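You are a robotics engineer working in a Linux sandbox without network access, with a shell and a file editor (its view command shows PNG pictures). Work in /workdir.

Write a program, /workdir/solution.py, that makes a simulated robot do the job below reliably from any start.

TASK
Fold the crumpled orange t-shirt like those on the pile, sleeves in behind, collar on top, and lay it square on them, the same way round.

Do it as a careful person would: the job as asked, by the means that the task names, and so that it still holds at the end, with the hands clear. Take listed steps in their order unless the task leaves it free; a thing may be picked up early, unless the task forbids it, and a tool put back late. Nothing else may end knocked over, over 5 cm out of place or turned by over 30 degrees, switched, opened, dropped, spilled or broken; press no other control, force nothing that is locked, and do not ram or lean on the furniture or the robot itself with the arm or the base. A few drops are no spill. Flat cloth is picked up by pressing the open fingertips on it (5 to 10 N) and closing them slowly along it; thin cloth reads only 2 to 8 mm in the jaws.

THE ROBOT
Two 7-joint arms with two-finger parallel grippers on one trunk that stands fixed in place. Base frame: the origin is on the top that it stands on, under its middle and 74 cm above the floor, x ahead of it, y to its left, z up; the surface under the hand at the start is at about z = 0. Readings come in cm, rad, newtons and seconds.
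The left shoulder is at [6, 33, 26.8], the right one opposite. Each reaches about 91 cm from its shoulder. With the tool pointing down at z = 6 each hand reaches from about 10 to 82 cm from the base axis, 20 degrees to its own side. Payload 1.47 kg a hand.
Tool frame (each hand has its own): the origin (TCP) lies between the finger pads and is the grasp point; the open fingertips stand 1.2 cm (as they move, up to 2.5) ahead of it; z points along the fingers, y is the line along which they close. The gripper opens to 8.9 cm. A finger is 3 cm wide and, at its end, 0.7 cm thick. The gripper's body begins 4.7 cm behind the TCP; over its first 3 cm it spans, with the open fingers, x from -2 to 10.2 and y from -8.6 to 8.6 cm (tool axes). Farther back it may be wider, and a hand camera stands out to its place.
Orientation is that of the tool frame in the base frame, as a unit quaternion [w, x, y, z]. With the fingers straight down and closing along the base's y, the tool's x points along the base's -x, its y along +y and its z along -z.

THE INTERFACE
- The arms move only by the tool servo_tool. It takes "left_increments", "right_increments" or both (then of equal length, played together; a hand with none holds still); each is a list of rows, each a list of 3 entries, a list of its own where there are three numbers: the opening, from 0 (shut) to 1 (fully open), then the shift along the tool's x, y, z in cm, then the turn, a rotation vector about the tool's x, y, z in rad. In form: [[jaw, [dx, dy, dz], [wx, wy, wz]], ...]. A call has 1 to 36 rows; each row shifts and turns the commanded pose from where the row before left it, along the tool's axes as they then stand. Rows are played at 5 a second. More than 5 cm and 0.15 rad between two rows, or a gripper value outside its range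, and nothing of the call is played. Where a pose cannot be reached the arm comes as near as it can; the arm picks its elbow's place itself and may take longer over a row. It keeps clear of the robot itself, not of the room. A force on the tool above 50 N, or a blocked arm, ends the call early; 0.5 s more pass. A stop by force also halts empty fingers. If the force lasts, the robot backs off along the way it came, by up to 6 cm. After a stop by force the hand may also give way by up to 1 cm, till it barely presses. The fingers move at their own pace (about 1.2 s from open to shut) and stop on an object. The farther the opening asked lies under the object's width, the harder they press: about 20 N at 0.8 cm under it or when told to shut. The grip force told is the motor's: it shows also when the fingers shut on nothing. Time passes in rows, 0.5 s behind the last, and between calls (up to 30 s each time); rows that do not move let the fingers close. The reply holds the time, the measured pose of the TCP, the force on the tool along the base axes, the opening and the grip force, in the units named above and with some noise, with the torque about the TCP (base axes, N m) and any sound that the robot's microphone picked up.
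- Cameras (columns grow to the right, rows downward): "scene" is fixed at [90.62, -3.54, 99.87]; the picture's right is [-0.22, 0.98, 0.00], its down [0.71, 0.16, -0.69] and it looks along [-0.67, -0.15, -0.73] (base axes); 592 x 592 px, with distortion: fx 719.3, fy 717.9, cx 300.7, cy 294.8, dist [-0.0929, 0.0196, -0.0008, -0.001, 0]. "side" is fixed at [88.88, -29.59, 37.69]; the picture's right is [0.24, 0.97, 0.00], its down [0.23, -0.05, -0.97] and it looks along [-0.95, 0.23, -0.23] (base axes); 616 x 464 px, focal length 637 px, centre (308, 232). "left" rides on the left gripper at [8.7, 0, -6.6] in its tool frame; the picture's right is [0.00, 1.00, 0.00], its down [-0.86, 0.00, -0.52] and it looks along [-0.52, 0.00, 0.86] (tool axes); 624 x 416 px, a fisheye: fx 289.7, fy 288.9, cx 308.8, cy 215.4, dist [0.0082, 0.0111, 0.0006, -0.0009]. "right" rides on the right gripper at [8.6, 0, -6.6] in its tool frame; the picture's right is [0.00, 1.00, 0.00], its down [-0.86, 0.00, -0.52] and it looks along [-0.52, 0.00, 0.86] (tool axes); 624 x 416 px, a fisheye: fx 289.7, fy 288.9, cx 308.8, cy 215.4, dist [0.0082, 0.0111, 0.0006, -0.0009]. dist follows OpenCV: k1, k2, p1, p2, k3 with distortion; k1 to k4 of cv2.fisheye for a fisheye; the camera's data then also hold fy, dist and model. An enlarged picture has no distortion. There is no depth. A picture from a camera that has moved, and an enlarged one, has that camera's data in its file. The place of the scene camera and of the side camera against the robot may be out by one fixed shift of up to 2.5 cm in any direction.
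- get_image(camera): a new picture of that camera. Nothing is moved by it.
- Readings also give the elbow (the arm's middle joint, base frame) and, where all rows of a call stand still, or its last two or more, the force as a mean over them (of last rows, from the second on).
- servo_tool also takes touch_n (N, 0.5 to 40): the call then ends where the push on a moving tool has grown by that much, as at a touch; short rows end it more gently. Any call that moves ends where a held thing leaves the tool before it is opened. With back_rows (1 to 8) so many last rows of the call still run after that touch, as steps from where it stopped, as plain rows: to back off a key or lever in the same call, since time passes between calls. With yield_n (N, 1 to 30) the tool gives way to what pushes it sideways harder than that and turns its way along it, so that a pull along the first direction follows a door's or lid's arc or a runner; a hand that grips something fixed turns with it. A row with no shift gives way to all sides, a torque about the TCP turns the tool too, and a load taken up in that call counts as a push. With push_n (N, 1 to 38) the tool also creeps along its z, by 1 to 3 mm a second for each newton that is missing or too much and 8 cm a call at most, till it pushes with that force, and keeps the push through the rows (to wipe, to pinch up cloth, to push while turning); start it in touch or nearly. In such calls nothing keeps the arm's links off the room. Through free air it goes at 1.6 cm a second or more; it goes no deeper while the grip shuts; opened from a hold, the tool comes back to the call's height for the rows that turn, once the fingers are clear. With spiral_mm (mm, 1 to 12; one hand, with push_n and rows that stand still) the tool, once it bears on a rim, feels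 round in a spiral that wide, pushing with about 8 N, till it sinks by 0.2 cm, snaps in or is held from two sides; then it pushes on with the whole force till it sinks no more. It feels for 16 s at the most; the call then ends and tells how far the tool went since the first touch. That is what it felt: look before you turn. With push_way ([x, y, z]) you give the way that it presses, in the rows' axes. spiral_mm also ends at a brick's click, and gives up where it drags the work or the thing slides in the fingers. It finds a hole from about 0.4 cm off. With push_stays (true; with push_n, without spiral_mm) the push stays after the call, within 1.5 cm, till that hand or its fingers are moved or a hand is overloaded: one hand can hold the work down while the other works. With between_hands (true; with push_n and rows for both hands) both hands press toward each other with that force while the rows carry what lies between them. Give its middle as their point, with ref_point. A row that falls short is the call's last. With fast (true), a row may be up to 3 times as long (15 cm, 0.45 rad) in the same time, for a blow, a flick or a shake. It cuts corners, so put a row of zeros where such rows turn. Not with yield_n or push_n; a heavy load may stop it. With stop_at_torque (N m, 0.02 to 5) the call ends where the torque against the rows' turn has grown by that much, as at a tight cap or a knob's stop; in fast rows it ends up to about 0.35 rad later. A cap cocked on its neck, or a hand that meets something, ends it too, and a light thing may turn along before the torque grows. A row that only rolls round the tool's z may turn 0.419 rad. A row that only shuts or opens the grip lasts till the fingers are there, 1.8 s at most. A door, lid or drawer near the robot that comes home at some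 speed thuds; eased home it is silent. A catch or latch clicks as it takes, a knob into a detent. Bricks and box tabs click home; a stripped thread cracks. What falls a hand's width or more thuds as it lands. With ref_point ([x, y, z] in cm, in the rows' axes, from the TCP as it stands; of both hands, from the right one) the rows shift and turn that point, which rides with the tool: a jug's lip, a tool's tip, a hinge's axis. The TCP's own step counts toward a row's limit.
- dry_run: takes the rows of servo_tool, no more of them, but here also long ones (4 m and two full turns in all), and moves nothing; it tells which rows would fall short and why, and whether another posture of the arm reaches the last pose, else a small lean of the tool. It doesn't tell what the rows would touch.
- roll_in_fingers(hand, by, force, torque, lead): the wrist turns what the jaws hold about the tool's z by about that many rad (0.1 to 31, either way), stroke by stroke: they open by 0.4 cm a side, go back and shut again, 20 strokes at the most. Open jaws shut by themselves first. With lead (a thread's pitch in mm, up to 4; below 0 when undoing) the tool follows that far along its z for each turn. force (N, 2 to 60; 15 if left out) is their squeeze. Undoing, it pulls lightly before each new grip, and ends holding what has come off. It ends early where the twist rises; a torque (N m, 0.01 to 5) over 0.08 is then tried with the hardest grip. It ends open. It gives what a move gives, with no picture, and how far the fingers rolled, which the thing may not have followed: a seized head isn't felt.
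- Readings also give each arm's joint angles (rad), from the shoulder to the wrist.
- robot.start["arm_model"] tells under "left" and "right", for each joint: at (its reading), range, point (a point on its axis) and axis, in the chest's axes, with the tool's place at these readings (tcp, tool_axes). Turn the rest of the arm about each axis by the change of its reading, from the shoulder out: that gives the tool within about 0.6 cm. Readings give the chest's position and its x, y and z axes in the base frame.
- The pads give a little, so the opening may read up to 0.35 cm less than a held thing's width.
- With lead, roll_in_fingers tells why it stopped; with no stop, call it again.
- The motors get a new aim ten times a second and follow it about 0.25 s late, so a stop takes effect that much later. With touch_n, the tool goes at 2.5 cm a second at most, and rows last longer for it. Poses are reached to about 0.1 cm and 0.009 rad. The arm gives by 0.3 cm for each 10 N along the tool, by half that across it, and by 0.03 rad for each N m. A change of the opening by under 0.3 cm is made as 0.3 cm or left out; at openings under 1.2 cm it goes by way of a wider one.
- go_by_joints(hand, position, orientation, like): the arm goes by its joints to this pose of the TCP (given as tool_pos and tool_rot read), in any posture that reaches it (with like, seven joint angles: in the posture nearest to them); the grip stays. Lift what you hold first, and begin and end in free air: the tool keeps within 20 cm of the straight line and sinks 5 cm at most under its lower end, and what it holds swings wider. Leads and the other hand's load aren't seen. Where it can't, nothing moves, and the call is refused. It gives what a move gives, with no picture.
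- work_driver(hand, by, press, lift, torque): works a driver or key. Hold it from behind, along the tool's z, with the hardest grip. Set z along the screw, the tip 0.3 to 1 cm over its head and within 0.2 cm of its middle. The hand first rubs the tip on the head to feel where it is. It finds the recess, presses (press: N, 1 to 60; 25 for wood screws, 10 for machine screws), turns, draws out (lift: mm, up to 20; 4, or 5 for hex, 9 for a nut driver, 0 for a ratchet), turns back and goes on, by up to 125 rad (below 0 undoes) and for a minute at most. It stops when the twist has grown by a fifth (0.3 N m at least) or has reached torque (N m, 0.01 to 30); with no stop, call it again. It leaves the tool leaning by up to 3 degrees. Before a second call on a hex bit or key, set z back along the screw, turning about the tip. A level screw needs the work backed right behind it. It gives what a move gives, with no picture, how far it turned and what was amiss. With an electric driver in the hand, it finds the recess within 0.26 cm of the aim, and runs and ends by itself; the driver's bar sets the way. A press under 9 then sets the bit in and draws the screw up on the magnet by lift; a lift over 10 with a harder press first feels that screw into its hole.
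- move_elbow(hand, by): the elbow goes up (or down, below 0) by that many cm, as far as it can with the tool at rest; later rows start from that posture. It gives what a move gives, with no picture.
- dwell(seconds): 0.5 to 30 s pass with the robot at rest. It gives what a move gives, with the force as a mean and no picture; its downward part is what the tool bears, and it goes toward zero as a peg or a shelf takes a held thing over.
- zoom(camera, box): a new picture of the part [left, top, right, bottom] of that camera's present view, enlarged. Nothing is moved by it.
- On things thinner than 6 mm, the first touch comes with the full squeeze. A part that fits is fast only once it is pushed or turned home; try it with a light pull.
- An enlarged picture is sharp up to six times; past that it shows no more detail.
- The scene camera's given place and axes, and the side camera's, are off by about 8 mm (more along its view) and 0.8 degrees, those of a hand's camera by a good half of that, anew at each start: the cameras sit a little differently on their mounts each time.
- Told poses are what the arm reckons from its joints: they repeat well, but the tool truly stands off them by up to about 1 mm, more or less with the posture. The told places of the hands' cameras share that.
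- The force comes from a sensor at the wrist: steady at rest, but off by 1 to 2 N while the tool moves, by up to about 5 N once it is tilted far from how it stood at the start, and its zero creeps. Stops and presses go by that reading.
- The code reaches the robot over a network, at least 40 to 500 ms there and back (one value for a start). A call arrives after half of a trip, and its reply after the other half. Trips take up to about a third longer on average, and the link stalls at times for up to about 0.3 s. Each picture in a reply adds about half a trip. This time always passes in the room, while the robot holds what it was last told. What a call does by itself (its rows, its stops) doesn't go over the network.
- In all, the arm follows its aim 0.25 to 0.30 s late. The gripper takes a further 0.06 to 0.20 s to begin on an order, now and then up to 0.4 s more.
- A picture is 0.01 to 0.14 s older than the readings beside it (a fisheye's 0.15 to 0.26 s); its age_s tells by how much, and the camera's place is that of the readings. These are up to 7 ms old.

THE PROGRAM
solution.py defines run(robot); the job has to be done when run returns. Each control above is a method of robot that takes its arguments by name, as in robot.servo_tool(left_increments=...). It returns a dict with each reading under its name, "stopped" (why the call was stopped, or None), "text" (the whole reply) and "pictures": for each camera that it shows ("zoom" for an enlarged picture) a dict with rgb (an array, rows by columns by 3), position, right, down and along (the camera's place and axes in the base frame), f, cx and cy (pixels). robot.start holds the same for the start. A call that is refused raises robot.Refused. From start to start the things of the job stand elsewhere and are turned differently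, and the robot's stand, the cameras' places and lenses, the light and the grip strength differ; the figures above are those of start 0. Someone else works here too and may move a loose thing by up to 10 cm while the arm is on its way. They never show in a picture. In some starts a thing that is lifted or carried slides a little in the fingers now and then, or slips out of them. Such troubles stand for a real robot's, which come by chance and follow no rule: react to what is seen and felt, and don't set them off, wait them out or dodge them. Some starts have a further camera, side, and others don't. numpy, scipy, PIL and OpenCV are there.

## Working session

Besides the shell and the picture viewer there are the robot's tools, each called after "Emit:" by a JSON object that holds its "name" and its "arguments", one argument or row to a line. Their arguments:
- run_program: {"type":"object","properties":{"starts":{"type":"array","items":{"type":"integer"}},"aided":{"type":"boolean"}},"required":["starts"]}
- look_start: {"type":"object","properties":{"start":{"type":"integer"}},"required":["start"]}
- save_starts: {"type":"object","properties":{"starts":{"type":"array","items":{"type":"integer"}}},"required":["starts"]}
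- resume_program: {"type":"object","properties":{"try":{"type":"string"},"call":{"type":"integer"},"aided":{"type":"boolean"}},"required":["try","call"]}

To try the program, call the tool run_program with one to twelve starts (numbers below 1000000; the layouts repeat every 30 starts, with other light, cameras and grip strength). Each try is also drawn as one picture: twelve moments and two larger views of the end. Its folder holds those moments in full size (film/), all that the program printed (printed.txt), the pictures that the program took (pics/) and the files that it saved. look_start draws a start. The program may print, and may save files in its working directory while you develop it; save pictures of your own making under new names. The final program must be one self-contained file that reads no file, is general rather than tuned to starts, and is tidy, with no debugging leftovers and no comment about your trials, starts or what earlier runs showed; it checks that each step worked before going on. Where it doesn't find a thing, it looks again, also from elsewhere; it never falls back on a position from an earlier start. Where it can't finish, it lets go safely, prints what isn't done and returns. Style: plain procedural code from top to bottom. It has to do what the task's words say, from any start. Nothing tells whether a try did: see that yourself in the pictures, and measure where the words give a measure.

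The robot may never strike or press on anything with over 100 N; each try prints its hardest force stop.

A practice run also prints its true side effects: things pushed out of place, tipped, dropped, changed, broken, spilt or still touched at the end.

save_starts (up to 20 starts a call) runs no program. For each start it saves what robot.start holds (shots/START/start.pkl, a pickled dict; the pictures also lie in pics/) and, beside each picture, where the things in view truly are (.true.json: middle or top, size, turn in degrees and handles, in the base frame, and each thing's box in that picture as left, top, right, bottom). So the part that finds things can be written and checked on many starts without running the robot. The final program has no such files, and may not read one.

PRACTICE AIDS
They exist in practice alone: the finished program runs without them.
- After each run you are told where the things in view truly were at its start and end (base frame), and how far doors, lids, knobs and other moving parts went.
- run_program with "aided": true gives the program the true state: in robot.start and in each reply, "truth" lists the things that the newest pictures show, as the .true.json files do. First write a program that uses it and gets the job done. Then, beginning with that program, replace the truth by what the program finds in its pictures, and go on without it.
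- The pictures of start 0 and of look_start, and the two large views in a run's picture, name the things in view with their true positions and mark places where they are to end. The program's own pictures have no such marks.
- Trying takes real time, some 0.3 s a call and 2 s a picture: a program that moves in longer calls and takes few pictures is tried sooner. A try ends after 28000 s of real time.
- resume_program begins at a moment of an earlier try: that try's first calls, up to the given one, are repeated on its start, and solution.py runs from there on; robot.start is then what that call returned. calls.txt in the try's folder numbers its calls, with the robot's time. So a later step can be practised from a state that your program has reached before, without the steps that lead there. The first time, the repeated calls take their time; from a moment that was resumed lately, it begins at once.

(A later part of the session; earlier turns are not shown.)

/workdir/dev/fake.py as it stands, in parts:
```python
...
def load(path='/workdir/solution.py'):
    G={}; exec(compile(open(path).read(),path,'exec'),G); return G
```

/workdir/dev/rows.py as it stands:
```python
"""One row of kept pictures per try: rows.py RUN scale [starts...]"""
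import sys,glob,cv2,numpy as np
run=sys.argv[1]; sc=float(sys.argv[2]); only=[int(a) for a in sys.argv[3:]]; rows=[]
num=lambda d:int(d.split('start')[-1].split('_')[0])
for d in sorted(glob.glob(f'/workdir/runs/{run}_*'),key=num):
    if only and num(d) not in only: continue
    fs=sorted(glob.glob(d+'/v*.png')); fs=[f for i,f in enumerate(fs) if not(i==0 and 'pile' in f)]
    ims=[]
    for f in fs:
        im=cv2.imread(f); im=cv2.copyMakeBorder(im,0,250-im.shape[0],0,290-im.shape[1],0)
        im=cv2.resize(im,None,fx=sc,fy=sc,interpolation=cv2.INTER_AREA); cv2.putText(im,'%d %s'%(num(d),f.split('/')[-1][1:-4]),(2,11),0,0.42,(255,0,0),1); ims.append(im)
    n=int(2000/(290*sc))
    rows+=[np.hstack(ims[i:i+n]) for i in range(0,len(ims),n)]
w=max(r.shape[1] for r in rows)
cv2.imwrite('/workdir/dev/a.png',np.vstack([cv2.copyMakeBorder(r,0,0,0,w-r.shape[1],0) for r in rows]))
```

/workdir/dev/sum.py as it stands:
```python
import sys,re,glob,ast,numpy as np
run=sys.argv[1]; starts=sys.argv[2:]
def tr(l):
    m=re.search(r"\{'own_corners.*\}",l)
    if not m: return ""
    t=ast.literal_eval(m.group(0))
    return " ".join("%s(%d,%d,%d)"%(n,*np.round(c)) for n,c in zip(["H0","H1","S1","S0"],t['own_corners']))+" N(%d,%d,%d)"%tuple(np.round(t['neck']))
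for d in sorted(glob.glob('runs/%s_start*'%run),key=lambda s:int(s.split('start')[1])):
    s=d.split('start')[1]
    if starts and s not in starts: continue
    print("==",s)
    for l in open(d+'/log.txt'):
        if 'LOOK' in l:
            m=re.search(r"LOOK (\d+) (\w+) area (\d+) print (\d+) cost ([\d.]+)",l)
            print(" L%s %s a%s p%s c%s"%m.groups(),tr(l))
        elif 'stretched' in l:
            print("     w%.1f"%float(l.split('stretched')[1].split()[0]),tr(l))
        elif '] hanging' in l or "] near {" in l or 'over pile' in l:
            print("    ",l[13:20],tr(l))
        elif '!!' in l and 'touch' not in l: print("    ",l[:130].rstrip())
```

View /workdir/dev/a.png

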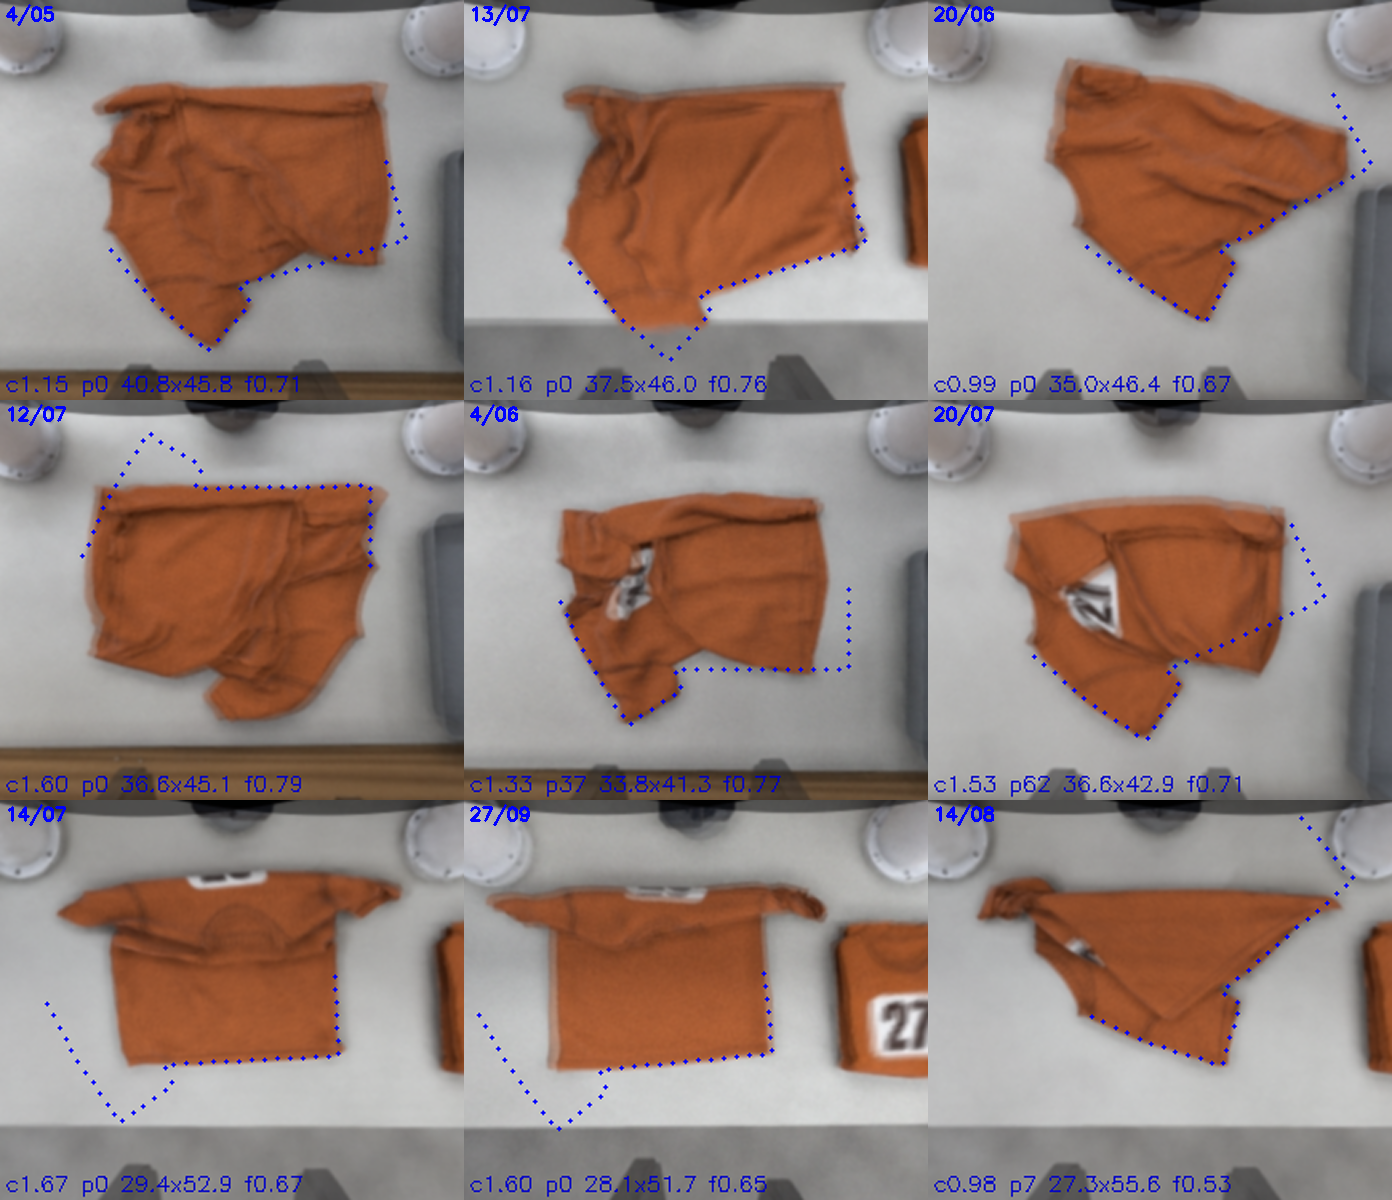

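```bash
cd /workdir; sed -n 55,80p runs/007_start27/calls.txt | cut -c1-150; grep -n "LOOK 5\|end \|pile {" runs/007_start27/log.txt | cut -c1-500; cat dev/build.sh dev/fake.py dev/synth.py dev/replay.py; python3 -c "
import pickle; d=pickle.load(open('shots/27/start.pkl','rb')); print(d.keys())"; grep -n -i "board\|wall" -r shots/5/pics/000_scene.true.json | head
```

```text
55 133.2 s servo_tool
56 133.6 s get_image
57 138.8 s servo_tool
58 141.2 s servo_tool
59 144.5 s servo_tool
60 145.0 s get_image
61 145.7 s get_image
62 149.8 s servo_tool
63 151.4 s servo_tool
64 153.1 s servo_tool
65 157.3 s servo_tool
66 161.7 s servo_tool
67 165.5 s servo_tool
68 166.0 s get_image
69 170.5 s servo_tool
70 172.9 s servo_tool
71 175.3 s servo_tool
72 177.0 s go_by_joints
73 177.5 s get_image
74 178.2 s get_image
75 183.0 s servo_tool
76 184.6 s servo_tool
77 186.2 s servo_tool
78 195.2 s servo_tool
79 199.4 s servo_tool
80 203.6 s servo_tool
3:[  6.7   11]   back 4.9 it0 bend 0.0 
5:[ 10.6   26] end 51.0 False
6:[ 10.6   26]   pile look 5.0 it0 bend 0.0  [32. 41. 37. 30. 14.  8.  1.]
9:[ 20.5   47] pile {'middle': array([31.0108223 , 32.80036163]), 'along': array([-0.99944491, -0.03331483]), 'width': 20.405475616455078, 'length': 22.995702743530273, 'fill': 0.9077211811543481, 'top': np.float64(2.9860412339523017), 'mark': array([34.96814248, 32.15248841]), 'rough': {'middle': array([30.87057788, 32.01119309]), 'along': array([-0.999406  , -0.03446227]), 'width': 21.3, 'length': 23.6}}
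10:[ 20.5   47]   back 5.0 it0 bend 0.0 
14:[ 23.7   59]   plan ['left'] room 4.6 cost 0.1 it0 bend 0.0  tilts [0]
21:[ 45.3  622]   back 4.6 it0 bend 0.0 
25:[ 49.2  637]   plan ['left', 'right'] room 2.7 cost 0.5 it0 bend 0.0  tilts [0, 0]
34:[ 67.3 1108]   plan lay 4.1 it0 bend 0.0 
37:[ 74.5 1249]   back 2.7 it0 bend 0.0 
41:[ 77.0 1265]   plan ['left', 'right'] room 2.6 cost 1.0 it1 bend 0.2  tilts [5, 0]
50:[ 97.8 1820]   plan lay 4.4 it0 bend 0.0 
53:[105.2 2105]   back 4.6 it0 bend 0.0 
55:[110.1 2133] LOOK 5 open area 884 print 0 cost 1.66 [2.3 1.8 2.4 1.1 1.7 0.3] {'middle': [27.25, -3.12], 'along': [-0.06, 1.0], 'width': 27.75, 'length': 46.32, 'fill': 0.69} {'own_corners': [[36.5, 15.3, 0.2], [39.8, -17.2, 0.2], [16.9, -26.2, 0.9], [20.0, 19.4, 1.8]], 'neck': [18.9, 0.8, 0.6], 'top_z': 4.6, 'lies_open': 0.53, 'centre': [22.6, -2.6, 1.3]}
57:[110.1 2133]   plan ['left', 'right'] room 2.9 cost 1.0 it2 bend 1.7  tilts [0, 21]
66:[133.2 2596]   plan lay 4.0 it0 bend 0.0 
69:[141.2 2805]   back 3.4 it0 bend 0.0 
73:[144.5 2818]   plan ['left', 'right'] room 2.8 cost 1.2 it7 bend 4.1  tilts [0, 32]
82:[165.5 3238]   plan lay 4.1 it0 bend 0.0 
85:[172.9 3353]   back 4.9 it0 bend 0.0 
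89:[177.0 3370]   plan ['left', 'right'] room 2.6 cost 1.2 it1 bend 1.6  tilts [4, 0]
98:[203.6 3699]   plan lay 4.0 it0 bend 0.0 
101:[210.9 3822]   back 2.4 it0 bend 0.0 
105:[217.2 3843]   plan ['left', 'right'] room 2.9 cost 0.6 it2 bend 1.3  tilts [8, 0]
114:[239.8 4082]   plan lay 4.3 it0 bend 0.0 
117:[247.4 4167]   back 3.6 it0 bend 0.0 
121:[253.2 4183]   plan ['left', 'right'] room 2.9 cost 1.5 it2 bend 1.4  tilts [0, 29]
129:[275.0 4351]   plan lay 4.2 it0 bend 0.0 
132:[282.2 4422]   back 4.9 it0 bend 0.0 
cd /workdir; cat dev/p1_motion.py dev/p0_dev.py dev/variants.py dev/p2_view.py dev/p3_hands.py dev/p4_steps.py > solution.py; python3 -m py_compile solution.py && rm -rf __pycache__
"""Kinematic stand-in for the robot, to shake out errors before a real try."""
import pickle, sys, json, os, numpy as np
from scipy.spatial.transform import Rotation as Rot
class Fake:
    class Refused(Exception): pass
    def __init__(s,G,sid):
        s.G=G; s.start=pickle.load(open(f'/workdir/shots/{sid}/start.pkl','rb'))
        s.start['truth']=json.load(open(f'/workdir/shots/{sid}/pics/000_scene.true.json'))['things']; s.now=dict(s.start); s.pics=None
    def servo_tool(s,**k):
        G=s.G; n=dict(s.now)
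        if 'touch_n' in k:
            k={a:(b[:2] if a.endswith('ments') else b) for a,b in k.items()}
        for h in G['HANDS']:
            rows=k.get(h+'_increments')
            if not rows: continue
            assert len(rows)<=36
            p=np.array(n[h+'_tool_pos'],float); r=Rot.from_quat(np.roll(n[h+'_tool_rot'],-1)); path=[]
            for j,d,w in rows:
                f=3 if k.get('fast') else 1
                assert np.linalg.norm(d)<=5*f and np.linalg.norm(w)<=0.15*f+1e-9 and 0<=j<=1,(d,w,j)
                p=p+r.apply(d); r=r*Rot.from_rotvec(w)
                up=r.apply([0,0,-1]); lean=up[:2]/max(np.hypot(*up[:2]),1e-9)*np.degrees(np.arccos(np.clip(up[2],-1,1)))
                a=Rot.from_rotvec(np.radians([lean[1],-lean[0],0])).apply(r.apply([0,1,0]))
                path.append(np.r_[p+r.apply([0,0,2.45]),np.degrees(np.arctan2(-a[0],a[1])),lean,j])
            q,miss=G['follow'](h,np.array(n[h+'_joint angles']),np.array(path)[None])
            s.worst=max(getattr(s,'worst',0),miss.max()); n[h+'_joint angles']=q[0,-1].tolist(); n[h+'_tool_pos']=p.tolist(); n[h+'_tool_rot']=np.roll(r.as_quat(),1).tolist(); n[h+'_finger_gap']=max(0.35,8.88*j); T=len(rows)*0.2+0.7
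        n['time']+=T; n['text']=''; n['stopped']='touch' if 'touch_n' in k else None; s.now=n; return n
    def go_by_joints(s,hand,position,orientation,like):
        G=s.G; n=dict(s.now); q,_=G['follow'](hand,np.array(like,float),np.tile(G['LOOK'][hand],(1,4,1))); n[hand+'_joint angles']=q[0,-1].tolist(); n[hand+'_tool_pos']=position; n[hand+'_tool_rot']=orientation; s.now=n; return n
    def dwell(s,seconds): return s.now
    def get_image(s,camera):
        return dict(s.now,pictures=s.pics or s.start['pictures'],truth=s.start['truth'])
def load(path='/workdir/solution.py'):
    G={}; exec(compile(open(path).read(),path,'exec'),G); return G
import sys,os,time,numpy as np,cv2
sys.path.insert(0,'/workdir/dev'); import fake
os.makedirs('/tmp/f',exist_ok=True); os.chdir('/tmp/f')
LAY={'A32':(0,50.8,False,(30.7,32.1)),'A42':(13,50.8,False,(30.7,42.1)),'B53':(5,53.7,True,(4.3,-52.1)),'B58':(4,58.3,True,(9.3,-52.1)),'B63':(6,63.6,True,(14.3,-57.1)),'B63b':(19,63.6,True,(14.3,-52.1))}
def setup(name,quiet=False):
    G=fake.load(); W=G['W']; sid,end,board,pile=LAY[name]
    G['log']=(lambda *a: print('     ',*a) if (str(a[0]).startswith(('  plan','  back','  pile')) and not quiet) else None); G["keep"]=lambda *a:None; W["kept"]=0; G['truth_now']=lambda:''
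    r=fake.Fake(G,sid); G['begin'](r); W['end']=end; W['board']=board; W['walls']=[-200,end] if board else [-18,200]
    G['note_pile']({'middle':np.array(pile),'along':np.array([1.,0])*(1 if board else -1),'width':21.5,'length':24.4,'top':4.1})
    G['go_look'](); return G,W,r
def cloth(G,poly):
    v=np.ones(G['MAP_SHAPE']+(3,),np.float32)
    cv2.fillPoly(v,[np.round((np.array(poly)-G['MAP_FROM'])/G['CELL'])[:,::-1].astype(np.int32)],(1,.48,.25))
    return G['find_cloth']([(v,np.ones(G['MAP_SHAPE'],bool))]*2)
def shirt(G,origin,across,along,near=-10.7):
    H=[tuple(p) for p in G['SIDE_OUTLINE'][1:]]
    pts=H+[(0,43.3),(-5.9,45.2)]+([(near,43),(near,0)] if near else [(-u,v) for u,v in H[::-1][1:]])
    return np.array(origin)+np.array(pts)@np.array([across,along],float)
if __name__=='__main__':
  for name in sys.argv[2:] or LAY:
    for sg in (1,-1):
        G,W,r=setup(name); print(name,'sign',sg)
        xc=min(G['hanging_line']()-1,W['end']-1.5,54)-25.5; y0=G['shift_into_span'](-17.6*sg,27.6*sg)-17.6*sg
        c=cloth(G,shirt(G,(xc,y0),(1,0),(0,sg))); s=G['match_sides'](c)[0]; what=sys.argv[1]
        def t(label,f):
            t0=time.time(); a=W['now']['time']; r.worst=0; ok=f(); G['go_look'](); print('  ',label,ok,'cpu %.1f sim %.1f miss %.1f'%(time.time()-t0,W['now']['time']-a,r.worst))
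        if 's' in what: t('side',lambda:G['hang_by_side'](c,s))
        if 'f' in what: t('far',lambda:G['fold_second_side'](c,s,G['near_fold'](c,s)))
        rect=lambda a,b:[(xc-10.5,y0+sg*a),(xc+10.5,y0+sg*a),(xc+10.5,y0+sg*b),(xc-10.5,y0+sg*b)]
        c=cloth(G,rect(0,45.2))
        if 'h' in what: t('half',lambda:G['fold_in_half'](c,G['box_of'](c['mask'],np.array([0,sg]))))
        c=cloth(G,rect(21,45.2))
        if 'p' in what: t('pile',lambda:G['put_on_pile'](c,G['box_of'](c['mask'],np.array([0,sg]))))
        if 'l' in what and sg==1: t('look',lambda:G['look_at_pile'](W['pile']['middle']))
"""Runs the choice of step on LOOK pictures of earlier tries, with the stand-in robot."""
import sys,glob,numpy as np,time
sys.path.insert(0,'/workdir/dev'); import off,synth
for d in sorted(glob.glob(f'/workdir/runs/{sys.argv[1]}*')):
    sid=int(d.split('start')[-1].split('_')[0]); name='B53' if sid%30 in(5,12) else 'B58' if sid%30 in (4,11,17,22) else 'B63' if sid%30 in (6,9,18,19,20,25) else 'A42' if sid%30 in (13,14,15,16,24,26,29) else 'A32'
    for n,a,b in off.pairs(d):
        G,W,r=synth.setup(name,quiet=len(sys.argv)<3); G['P']['steps']=1
        if n<9 and name[0]=='A':
            p=G['measure_pile']([a,b],np.array([30,32])); print('pile',p and {k:np.round(v,2).tolist() for k,v in p.items() if k!='rough'})
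        G['take_picture']=lambda h:{'left':a,'right':b}[h]; G['begin']=lambda r:None; G['survey']=lambda:True
        used=[]
        for f in ('draw_out','hang_by_corners','hang_by_side','fold_second_side'):
            def wrap(f,g):
                def w(*x):
                    t=time.time(); o=g(*x); used.append('%s:%s %.1fs'%(f,o,time.time()-t)); return o
                return w
            G[f]=wrap(f,G[f])
        G['run'](r); print(sid,n,used)
dict_keys(['stopped', 'text', 'time', 'left_tool_pos', 'left_tool_rot', 'left_ft_force', 'left_moment', 'left_finger_gap', 'left_grip_force', 'left_joint angles', 'left_elbow', 'right_tool_pos', 'right_tool_rot', 'right_ft_force', 'right_moment', 'right_finger_gap', 'right_grip_force', 'right_joint angles', 'right_elbow', 'chest position', 'chest axes', 'pictures', 'arm_model'])
```

```bash
cd /workdir; python3 dev/sum.py 007 0 3 5 6 | grep -v "changed by as much"; python3 dev/rows.py 007 0.78 27 0 6 5 14 23
```

```text
== 0
 L2 open a331 p9 c1.97 H0(28,-7,1) H1(25,-12,0) S1(22,-6,0) S0(23,-24,1) N(19,-13,0)
 L3 open a609 p0 c1.65 H0(43,-10,0) H1(38,9,0) S1(36,6,0) S0(32,-21,0) N(31,-3,0)
     w40.7 H0(58,-3,29) H1(59,23,33) S1(59,20,36) S0(56,-22,46) N(56,0,31)
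 L4 open a630 p0 c1.68 H0(33,-5,0) H1(28,19,0) S1(27,16,1) S0(16,-24,1) N(29,-4,0)
     w51.0 H0(60,1,30) H1(56,24,47) S1(56,22,47) S0(56,-29,47) N(57,-6,38)
 L5 open a566 p0 c1.66 H0(33,-4,0) H1(18,19,0) S1(17,15,3) S0(15,-33,1) N(24,-11,0)
     [121.4 2054]     !! right hand out of reach, approached as far as the arm can: row 1 (row 1: the arm would meet the robot's body;
 L6 open a566 p0 c1.67 H0(33,-4,0) H1(18,19,0) S1(17,15,3) S0(15,-33,1) N(24,-11,0)
     [135.7 2357]     !! right hand out of reach, approached as far as the arm can: row 1 (row 1: the arm would meet the robot's body;
 L7 open a566 p0 c1.66 H0(33,-4,0) H1(18,19,0) S1(17,15,3) S0(15,-33,1) N(24,-11,0)
     [154.3 2696]     !! right hand out of reach, approached as far as the arm can: row 1 (row 1: the arm would meet the robot's body;
     [157.6 2763]     !! stopped in row 7 (right hand): the arm was blocked (upper arm on something outside); the commanded pose is now
 L8 open a566 p0 c1.66 H0(33,-4,0) H1(18,19,0) S1(17,15,3) S0(15,-33,1) N(24,-11,0)
     [169.2 2971]     !! right hand out of reach, approached as far as the arm can: row 1 (row 1: the arm would meet the robot's body;
 L9 open a566 p0 c1.67 H0(33,-4,0) H1(18,19,0) S1(17,15,3) S0(15,-33,1) N(24,-11,0)
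     [187.2 3251]     !! right hand out of reach, approached as far as the arm can: row 1 (row 1: the arm would meet the robot's body;
== 3
 L2 open a341 p12 c1.90 H0(31,-4,1) H1(29,-9,0) S1(25,-4,0) S0(28,-21,1) N(23,-11,0)
 L3 open a401 p0 c1.73 H0(43,0,3) H1(38,-15,6) S1(31,-13,6) S0(35,-1,0) N(31,-2,2)
 L4 open a462 p0 c1.83 H0(42,-13,0) H1(39,7,0) S1(33,12,0) S0(34,-20,0) N(34,2,0)
     w40.8 H0(59,-12,37) H1(57,15,39) S1(59,23,30) S0(57,-22,47) N(58,-2,31)
 L5 open a669 p0 c1.73 H0(27,-15,0) H1(25,10,1) S1(28,20,0) S0(15,-24,1) N(30,-4,0)
     w47.9 H0(61,-14,43) H1(54,9,43) S1(57,24,46) S0(57,-29,46) N(60,-4,41)
 L6 open a504 p0 c1.89 H0(23,-18,2) H1(16,2,1) S1(17,18,1) S0(16,-32,1) N(24,-7,1)
     [125.8 2257]     !! right hand out of reach, approached as far as the arm can: row 1 (row 1: the arm would meet the robot's body;
 L7 open a503 p0 c1.90 H0(23,-18,2) H1(16,2,1) S1(17,18,1) S0(16,-32,1) N(24,-7,1)
     [137.4 2282]     !! right hand out of reach, approached as far as the arm can: row 1 (row 1: the arm would meet the robot's body;
 L8 open a503 p0 c1.89 H0(23,-18,2) H1(16,2,1) S1(17,18,1) S0(16,-32,1) N(24,-7,1)
     [147.5 2310]     !! right hand out of reach, approached as far as the arm can: row 1 (row 1: the arm would meet the robot's body;
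 L9 open a503 p0 c1.89 H0(23,-18,2) H1(16,2,1) S1(17,18,1) S0(16,-32,1) N(24,-7,1)
     [159.6 2337]     !! right hand out of reach, approached as far as the arm can: row 1 (row 1: the arm would meet the robot's body;
== 5
 L2 open a351 p21 c1.98 H0(9,-12,1) H1(13,-8,0) S1(15,-15,0) S0(19,3,1) N(20,-8,0)
 L3 open a613 p0 c1.25 H0(30,5,0) H1(33,-19,0) S1(38,-20,0) S0(40,13,0) N(40,-7,0)
     w45.1 H0(47,7,31) H1(49,-15,36) S1(49,-25,33) S0(50,25,47) N(49,2,31)
 L4 open a599 p12 c1.95 H0(24,7,0) H1(20,-16,1) S1(24,-25,0) S0(16,24,1) N(27,2,0)
     w31.3 H0(50,18,15) H1(44,-8,4) S1(44,-19,29) S0(49,18,46) N(50,-10,45)
 L5 open a1020 p0 c1.39 H0(36,20,0) H1(44,-8,0) S1(24,-19,0) S0(19,16,0) N(19,-11,2)
     w51.3 H0(49,28,47) H1(51,4,26) S1(50,-23,44) S0(47,4,18) N(46,-19,34)
 L6 open a675 p8 c1.73 H0(13,27,0) H1(32,4,1) S1(18,-22,1) S0(33,4,0) N(19,-19,0)
     w37.3 H0(49,21,17) H1(49,19,48) S1(49,-14,48) S0(50,20,46) N(50,-7,41)
 L7 open a526 p0 c1.63 H0(34,22,0) H1(17,18,3) S1(17,-13,2) S0(17,20,2) N(21,-7,0)
     w49.2 H0(49,28,47) H1(48,5,28) S1(49,-21,49) S0(45,1,26) N(47,-16,48)
 L8 open a402 p0 c1.80 H0(16,25,2) H1(26,3,0) S1(18,-21,3) S0(24,1,0) N(16,-17,4)
     w33.6 H0(47,16,19) H1(50,17,47) S1(48,-14,50) S0(50,14,47) N(46,-10,50)
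 L9 open a371 p0 c1.65 H0(32,16,1) H1(20,16,1) S1(19,-13,3) S0(18,13,2) N(16,-10,3)
     w44.8 H0(50,25,43) H1(51,10,40) S1(50,-20,51) S0(48,-5,22) N(46,-16,48)
== 6
 L2 open a355 p17 c1.98 H0(18,-16,1) H1(20,-11,0) S1(24,-16,0) S0(22,2,1) N(27,-9,0)
     [ 45.8  548]     !! stopped in row 32 (right hand): the force on the tool passed its limit at 50 N (the readings are from after th
 L3 open a570 p0 c1.76 H0(24,-6,0) H1(29,12,1) S1(38,7,3) S0(38,-12,0) N(46,-1,1)
     w44.2 H0(57,1,21) H1(58,16,36) S1(58,3,48) S0(58,-23,48) N(59,-3,39)
 L4 open a635 p0 c1.68 H0(36,4,0) H1(22,15,0) S1(32,13,2) S0(18,-20,2) N(28,-4,1)
     w41.6 H0(60,-17,15) H1(57,13,13) S1(58,20,48) S0(58,-21,47) N(62,1,49)
 L5 open a1109 p11 c1.57 H0(44,-16,0) H1(43,11,1) S1(19,18,3) S0(17,-20,2) N(22,1,2)
     w52.6 H0(58,-29,47) H1(60,-3,27) S1(57,25,51) S0(56,-6,20) N(52,16,33)
 L6 open a626 p0 c1.52 H0(18,-27,0) H1(35,-2,1) S1(14,28,1) S0(35,-3,0) N(19,18,0)
     w40.9 H0(59,-23,45) H1(62,6,34) S1(57,27,32) S0(60,8,30) N(60,22,42)
 L7 open a559 p0 c1.60 H0(17,-22,1) H1(31,6,1) S1(26,32,0) S0(31,8,0) N(22,22,2)
     [203.7 3420]     !! stopped in row 3 (left hand): the force on the tool passed its limit at 50 N (the readings are from after the
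 L8 open a559 p0 c1.60 H0(17,-22,1) H1(31,6,1) S1(26,32,0) S0(31,8,0) N(22,22,2)
     [219.0 3449]     !! stopped in row 3 (left hand): the force on the tool passed its limit at 50 N (the readings are from after the
 L9 open a558 p0 c1.61 H0(17,-22,1) H1(31,6,1) S1(26,32,0) S0(31,8,0) N(22,22,2)
     [236.0 3478]     !! stopped in row 3 (left hand): the force on the tool passed its limit at 50 N (the readings are from after the
```

View /workdir/dev/a.png

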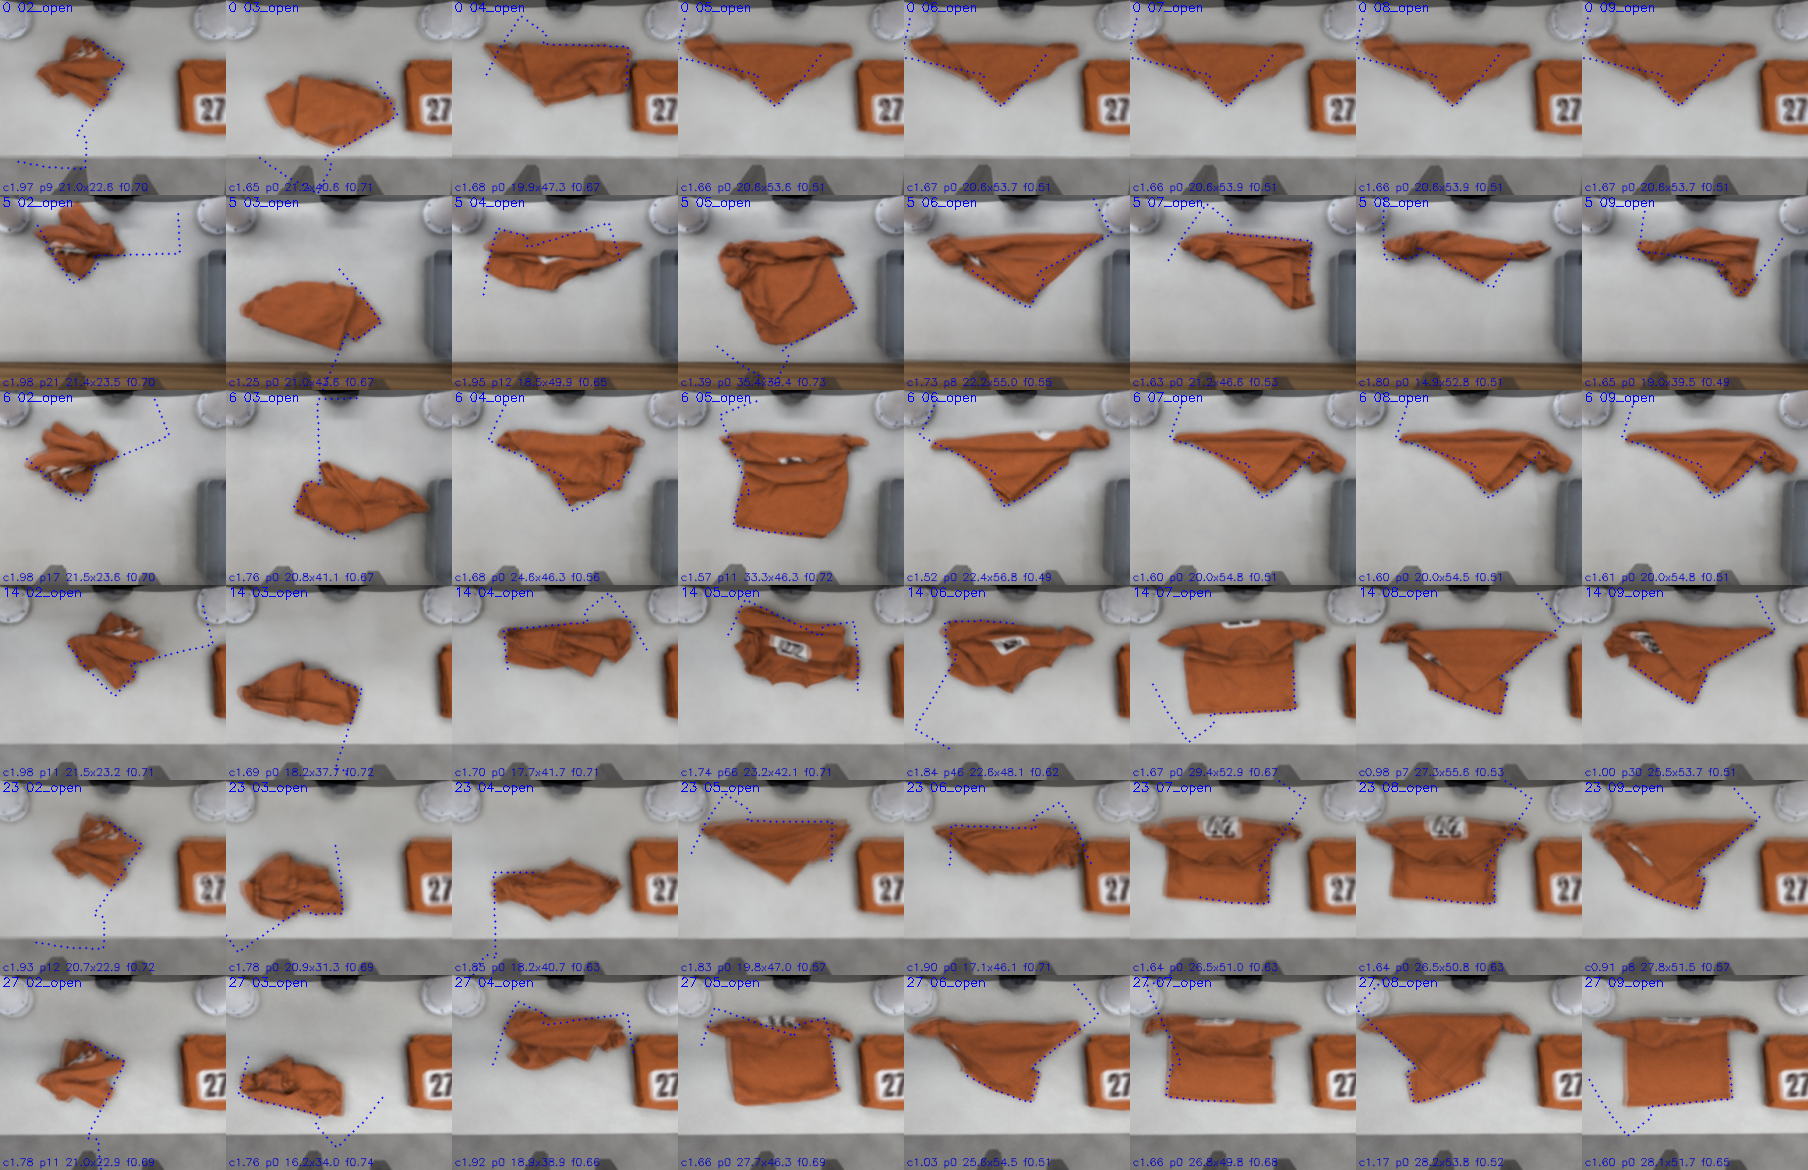

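```bash
cd /workdir; sed -n 40,54p runs/007_start27/calls.txt | cut -c1-150;  sed -n '/LOOK 5/,/LOOK 7/p' runs/007_start0/log.txt | cut -c1-330; echo; sed -n '/LOOK 2/,/LOOK 3/p' runs/007_start6/log.txt | cut -c1-260;  sed -n '/LOOK 7/,/LOOK 8/p' runs/007_start6/log.txt | cut -c1-260
```

```text
40 89.0 s servo_tool
41 93.7 s servo_tool
42 97.8 s servo_tool
43 98.3 s get_image
44 102.8 s servo_tool
45 105.2 s servo_tool
46 108.5 s servo_tool
47 110.1 s go_by_joints
48 110.6 s get_image
49 111.3 s get_image
50 115.9 s servo_tool
51 118.4 s servo_tool
52 120.0 s servo_tool
53 124.4 s servo_tool
54 129.1 s servo_tool
[113.9 1918] LOOK 5 open area 566 print 0 cost 1.66 [2.8 1.8 3.  0.5 0.6 2.9] {'middle': [22.62, -7.82], 'along': [0.06, 1.0], 'width': 20.62, 'length': 53.65, 'fill': 0.51} {'own_corners': [[33.3, -4.1, 0.2], [17.5, 19.2, 0.3], [17.4, 15.3, 2.6], [15.1, -33.0, 0.6]], 'neck': [23.6, -11.0, 0.1], 'top_z': 3.8, 'lies_open': 0.34, 
[113.9 1918] near fold [0. 0.] 0.0 [-20.  -24.7 -20.  -23.2 -20.  -24.7] [-0.0, -0.0, -0.0, -0.0, -0.0, -0.0, -0.0, -0.0, -0.0, -0.0, -0.0, -0.0, -0.0, -0.0, -0.0, -0.0, -0.0, -0.0, -0.0]
[113.9 1920]   plan ['left', 'right'] room 1.7 cost 4.0 it8 bend 3.2 Rself 1.7@2 Rwalls 2.1@1 tilts [11, 35]
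[120.0 2026]     l [16.5, 16.6, 10.1, 86.9, 4.1, -14.2] g4.96 F[-0.1, -0.3, 0.3] r [14.0, -27.1, 10.2, 266.7, 5.7, 41.0] g4.96 F[0.5, -0.2, 0.4]
[121.4 2054]     l [16.5, 16.4, 6.5, 86.8, 2.1, -12.7] g4.96 F[0.2, -0.2, 0.1] r [14.0, -27.0, 8.4, 266.8, 5.2, 39.2] g4.96 F[0.6, 0.2, 0.4]
[121.4 2054]     !! right hand out of reach, approached as far as the arm can: row 1 (row 1: the arm would meet the robot's body; short by 1.5 cm and 0.035 rad)
[124.5 2119]     l [16.5, 16.4, 14.4, 86.8, 2.0, -12.6] g4.96 F[0.0, -0.3, 0.0] r [13.9, -27.0, 16.3, 267.1, 5.1, 39.2] g4.96 F[0.2, 0.1, 0.0]
[124.5 2119]   back 2.5 it0 bend 0.0 
[127.0 2172]     l [36.1, 15.1, 43.4, -0.5, 16.1, -0.1] g8.88 F[-0.1, -0.5, -0.3] r [36.0, -15.1, 43.7, 360.1, 15.7, -0.1] g8.88 F[-0.1, 0.0, -0.4]
[128.5 2230] LOOK 6 open area 566 print 0 cost 1.67 [2.8 1.8 3.  0.5 0.5 2.9] {'middle': [22.63, -7.82], 'along': [0.06, 1.0], 'width': 20.63, 'length': 53.66, 'fill': 0.51} {'own_corners': [[33.3, -4.1, 0.2], [17.5, 19.2, 0.3], [17.4, 15.3, 2.6], [15.1, -33.0, 0.6]], 'neck': [23.6, -11.0, 0.1], 'top_z': 3.8, 'lies_open': 0.34, 
[128.5 2230] near fold [0. 0.] 0.0 [-20.  -24.7 -20.  -23.2 -20.  -24.7] [-0.0, -0.0, -0.0, -0.0, -0.0, -0.0, -0.0, -0.0, -0.0, -0.0, -0.0, -0.0, -0.0, -0.0, -0.0, -0.0, -0.0, -0.0, -0.0]
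[128.5 2230]   plan ['left', 'right'] room 1.8 cost 4.0 it8 bend 1.6 Rself 1.8@2 tilts [11, 35]
[133.8 2319]     l [16.4, 16.4, 10.0, 87.4, 3.6, -13.4] g5.00 F[0.2, 0.0, -0.1] r [14.1, -26.9, 10.1, 266.8, 6.2, 35.9] g5.00 F[0.4, 0.0, 0.0]
[135.7 2357]     l [16.4, 16.4, 6.5, 87.1, 1.4, -12.3] g5.00 F[0.2, 0.0, -0.2] r [14.0, -26.9, 8.4, 267.0, 5.1, 35.5] g5.00 F[0.4, -0.3, 0.1]
[135.7 2357]     !! right hand out of reach, approached as far as the arm can: row 1 (row 1: the arm would meet the robot's body; short by 1.5 cm and 0.017 rad)
[138.1 2398]     l [16.5, 16.4, 14.4, 87.0, 1.4, -12.3] g5.00 F[0.3, -0.1, 0.3] r [14.0, -26.8, 16.4, 267.1, 5.1, 35.2] g5.00 F[0.3, -0.4, -0.1]
[138.1 2398]   back 3.9 it0 bend 0.0 
[141.2 2453]     l [35.9, 14.9, 43.5, 0.1, 15.7, -0.1] g8.88 F[0.2, -0.1, 0.0] r [36.0, -14.8, 43.4, 359.9, 15.9, 0.2] g8.88 F[0.2, -0.2, -0.3]
[145.2 2538] LOOK 7 open area 566 print 0 cost 1.66 [2.7 1.8 3.  0.5 0.5 2.9] {'middle': [22.61, -7.94], 'along': [0.06, 1.0], 'width': 20.62, 'length': 53.88, 'fill': 0.51} {'own_corners': [[33.3, -4.1, 0.2], [17.5, 19.2, 0.3], [17.4, 15.3, 2.6], [15.1, -33.0, 0.6]], 'neck': [23.6, -11.0, 0.1], 'top_z': 3.8, 'lies_open': 0.34, 

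[ 24.5   62] LOOK 2 open area 355 print 17 cost 1.98 [3.  2.1 2.9 1.5 1.2 1.3] {'middle': [21.25, -13.3], 'along': [0.54, 0.84], 'width': 21.45, 'length': 23.55, 'fill': 0.7} {'own_corners': [[17.8, -15.9, 0.6], [19.9, -11.0, 0.2], [24.3, -16.3, 0.1], [21.5, 1
[ 24.5   62] near fold [ 0.  -0.1] 0.4 [-20.  -24.7 -20.  -23.2 -20.  -24.7] [-0.0, -0.0, -0.0, -0.0, -0.0, -0.0, -0.0, -0.0, -0.0, -0.0, -0.0, -0.0, -0.0, -0.0, -0.0, -0.5, -0.0, -0.0, -0.0]
[ 24.5   62]   plan ['right'] room 3.6 cost 0.4 it0 bend 0.0  tilts [10]
[ 30.7   71]     l [35.9, 42.0, 34.0, 20.3, 0.0, 0.0] g8.88 F[0.2, -0.1, -0.2] r [23.3, -24.3, 10.3, 189.3, 10.9, 1.9] g5.04 F[-0.1, -0.4, -0.1]
[ 33.0  117]     r [23.4, -24.4, 1.3, 189.8, 10.6, 1.6] g5.04 F[0.1, -0.2, 1.0]
[ 34.7  172]     r [23.4, -24.4, 1.0, 189.9, 10.5, 1.5] g5.07 F[0.6, -0.1, 3.2]
[ 38.2  320]     r [23.5, -24.3, 0.9, 190.0, 10.0, 1.5] g0.45 F[-0.3, 0.9, 7.2]
[ 45.8  548]     r [36.1, 23.9, 2.8, 189.4, 1.1, 0.2] g0.39 F[-0.1, -0.5, -0.2]
[ 45.8  548]     !! stopped in row 32 (right hand): the force on the tool passed its limit at 50 N (the readings are from after the stop); the commanded pose is now the m
[ 48.2  599]     r [36.1, 23.9, 10.8, 189.4, 1.1, 0.2] g4.00 F[-0.3, -0.6, -0.1]
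[ 48.2  599]   back 4.8 it0 bend 0.0 
[ 52.2  609]     l [36.0, 15.0, 43.5, 0.2, 15.9, -0.1] g8.88 F[-0.4, 0.5, 0.2] r [36.0, -14.9, 43.5, 360.0, 16.1, -0.2] g8.85 F[-0.1, -0.5, -0.2]
[ 56.1  623] LOOK 3 open area 570 print 0 cost 1.76 [3.  2.4 0.4 1.1 0.8 1.4] {'middle': [37.04, 7.38], 'along': [0.27, 0.96], 'width': 20.84, 'length': 41.06, 'fill': 0.67} {'own_corners': [[24.2, -6.1, 0.5], [29.0, 12.5, 1.2], [38.4, 7.1, 3.3], [38.4, -12.5,
[195.4 3405] LOOK 7 open area 559 print 0 cost 1.60 [2.8 1.5 3.  1.  0.9 1.3] {'middle': [22.62, 5.25], 'along': [0.0, 1.0], 'width': 20.0, 'length': 54.75, 'fill': 0.51} {'own_corners': [[16.8, -22.0, 0.6], [31.2, 5.8, 1.1], [26.0, 31.7, 0.1], [31.2, 8.1, 0.2
[195.4 3405] near fold [0. 0.] 0.0 [-20.  -24.7 -20.  -23.2 -20.  -24.7] [-0.0, -0.0, -0.0, -0.0, -0.0, -0.0, -0.0, -0.0, -0.0, -0.0, -0.0, -0.0, -0.0, -0.0, -0.0, -0.0, -0.0, -0.0, -0.0]
[195.4 3405]   plan ['left', 'right'] room 2.6 cost 2.3 it5 bend 9.5  tilts [29, 16]
[201.8 3416]     l [23.3, 29.6, 10.1, 260.6, 4.9, 22.2] g5.15 F[0.4, 0.9, -0.9] r [15.3, -19.1, 10.0, 260.4, 2.4, 16.4] g4.96 F[0.2, -0.5, -0.2]
[203.7 3420]     l [23.5, 29.7, 4.4, 260.2, 5.3, 28.8] g5.15 F[0.5, 0.7, -0.2] r [15.2, -19.0, 4.0, 260.2, 3.1, 16.7] g4.96 F[0.3, -0.4, 0.0]
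[203.7 3420]     !! stopped in row 3 (left hand): the force on the tool passed its limit at 50 N (the readings are from after the stop); the commanded pose is now the mea
[206.0 3424]     l [23.4, 29.7, 12.3, 260.3, 5.1, 28.7] g5.15 F[0.8, 0.8, -0.8] r [15.2, -19.0, 12.0, 260.4, 2.8, 16.4] g4.96 F[0.1, -0.1, 0.0]
[206.0 3424]   back 5.0 it0 bend 0.0 
[210.3 3431]     l [36.0, 15.1, 43.6, -0.2, 15.7, 0.2] g8.88 F[-0.5, 0.6, -0.1] r [36.1, -14.9, 43.5, 360.1, 15.9, 0.4] g8.88 F[0.0, -0.3, -0.2]
[210.3 3437] LOOK 8 open area 559 print 0 cost 1.60 [2.8 1.5 3.  1.  0.9 1.3] {'middle': [22.62, 5.38], 'along': [0.0, 1.0], 'width': 20.0, 'length': 54.5, 'fill': 0.51} {'own_corners': [[16.8, -22.0, 0.6], [31.2, 5.8, 1.1], [26.0, 31.7, 0.1], [31.2, 8.1, 0.2]
```

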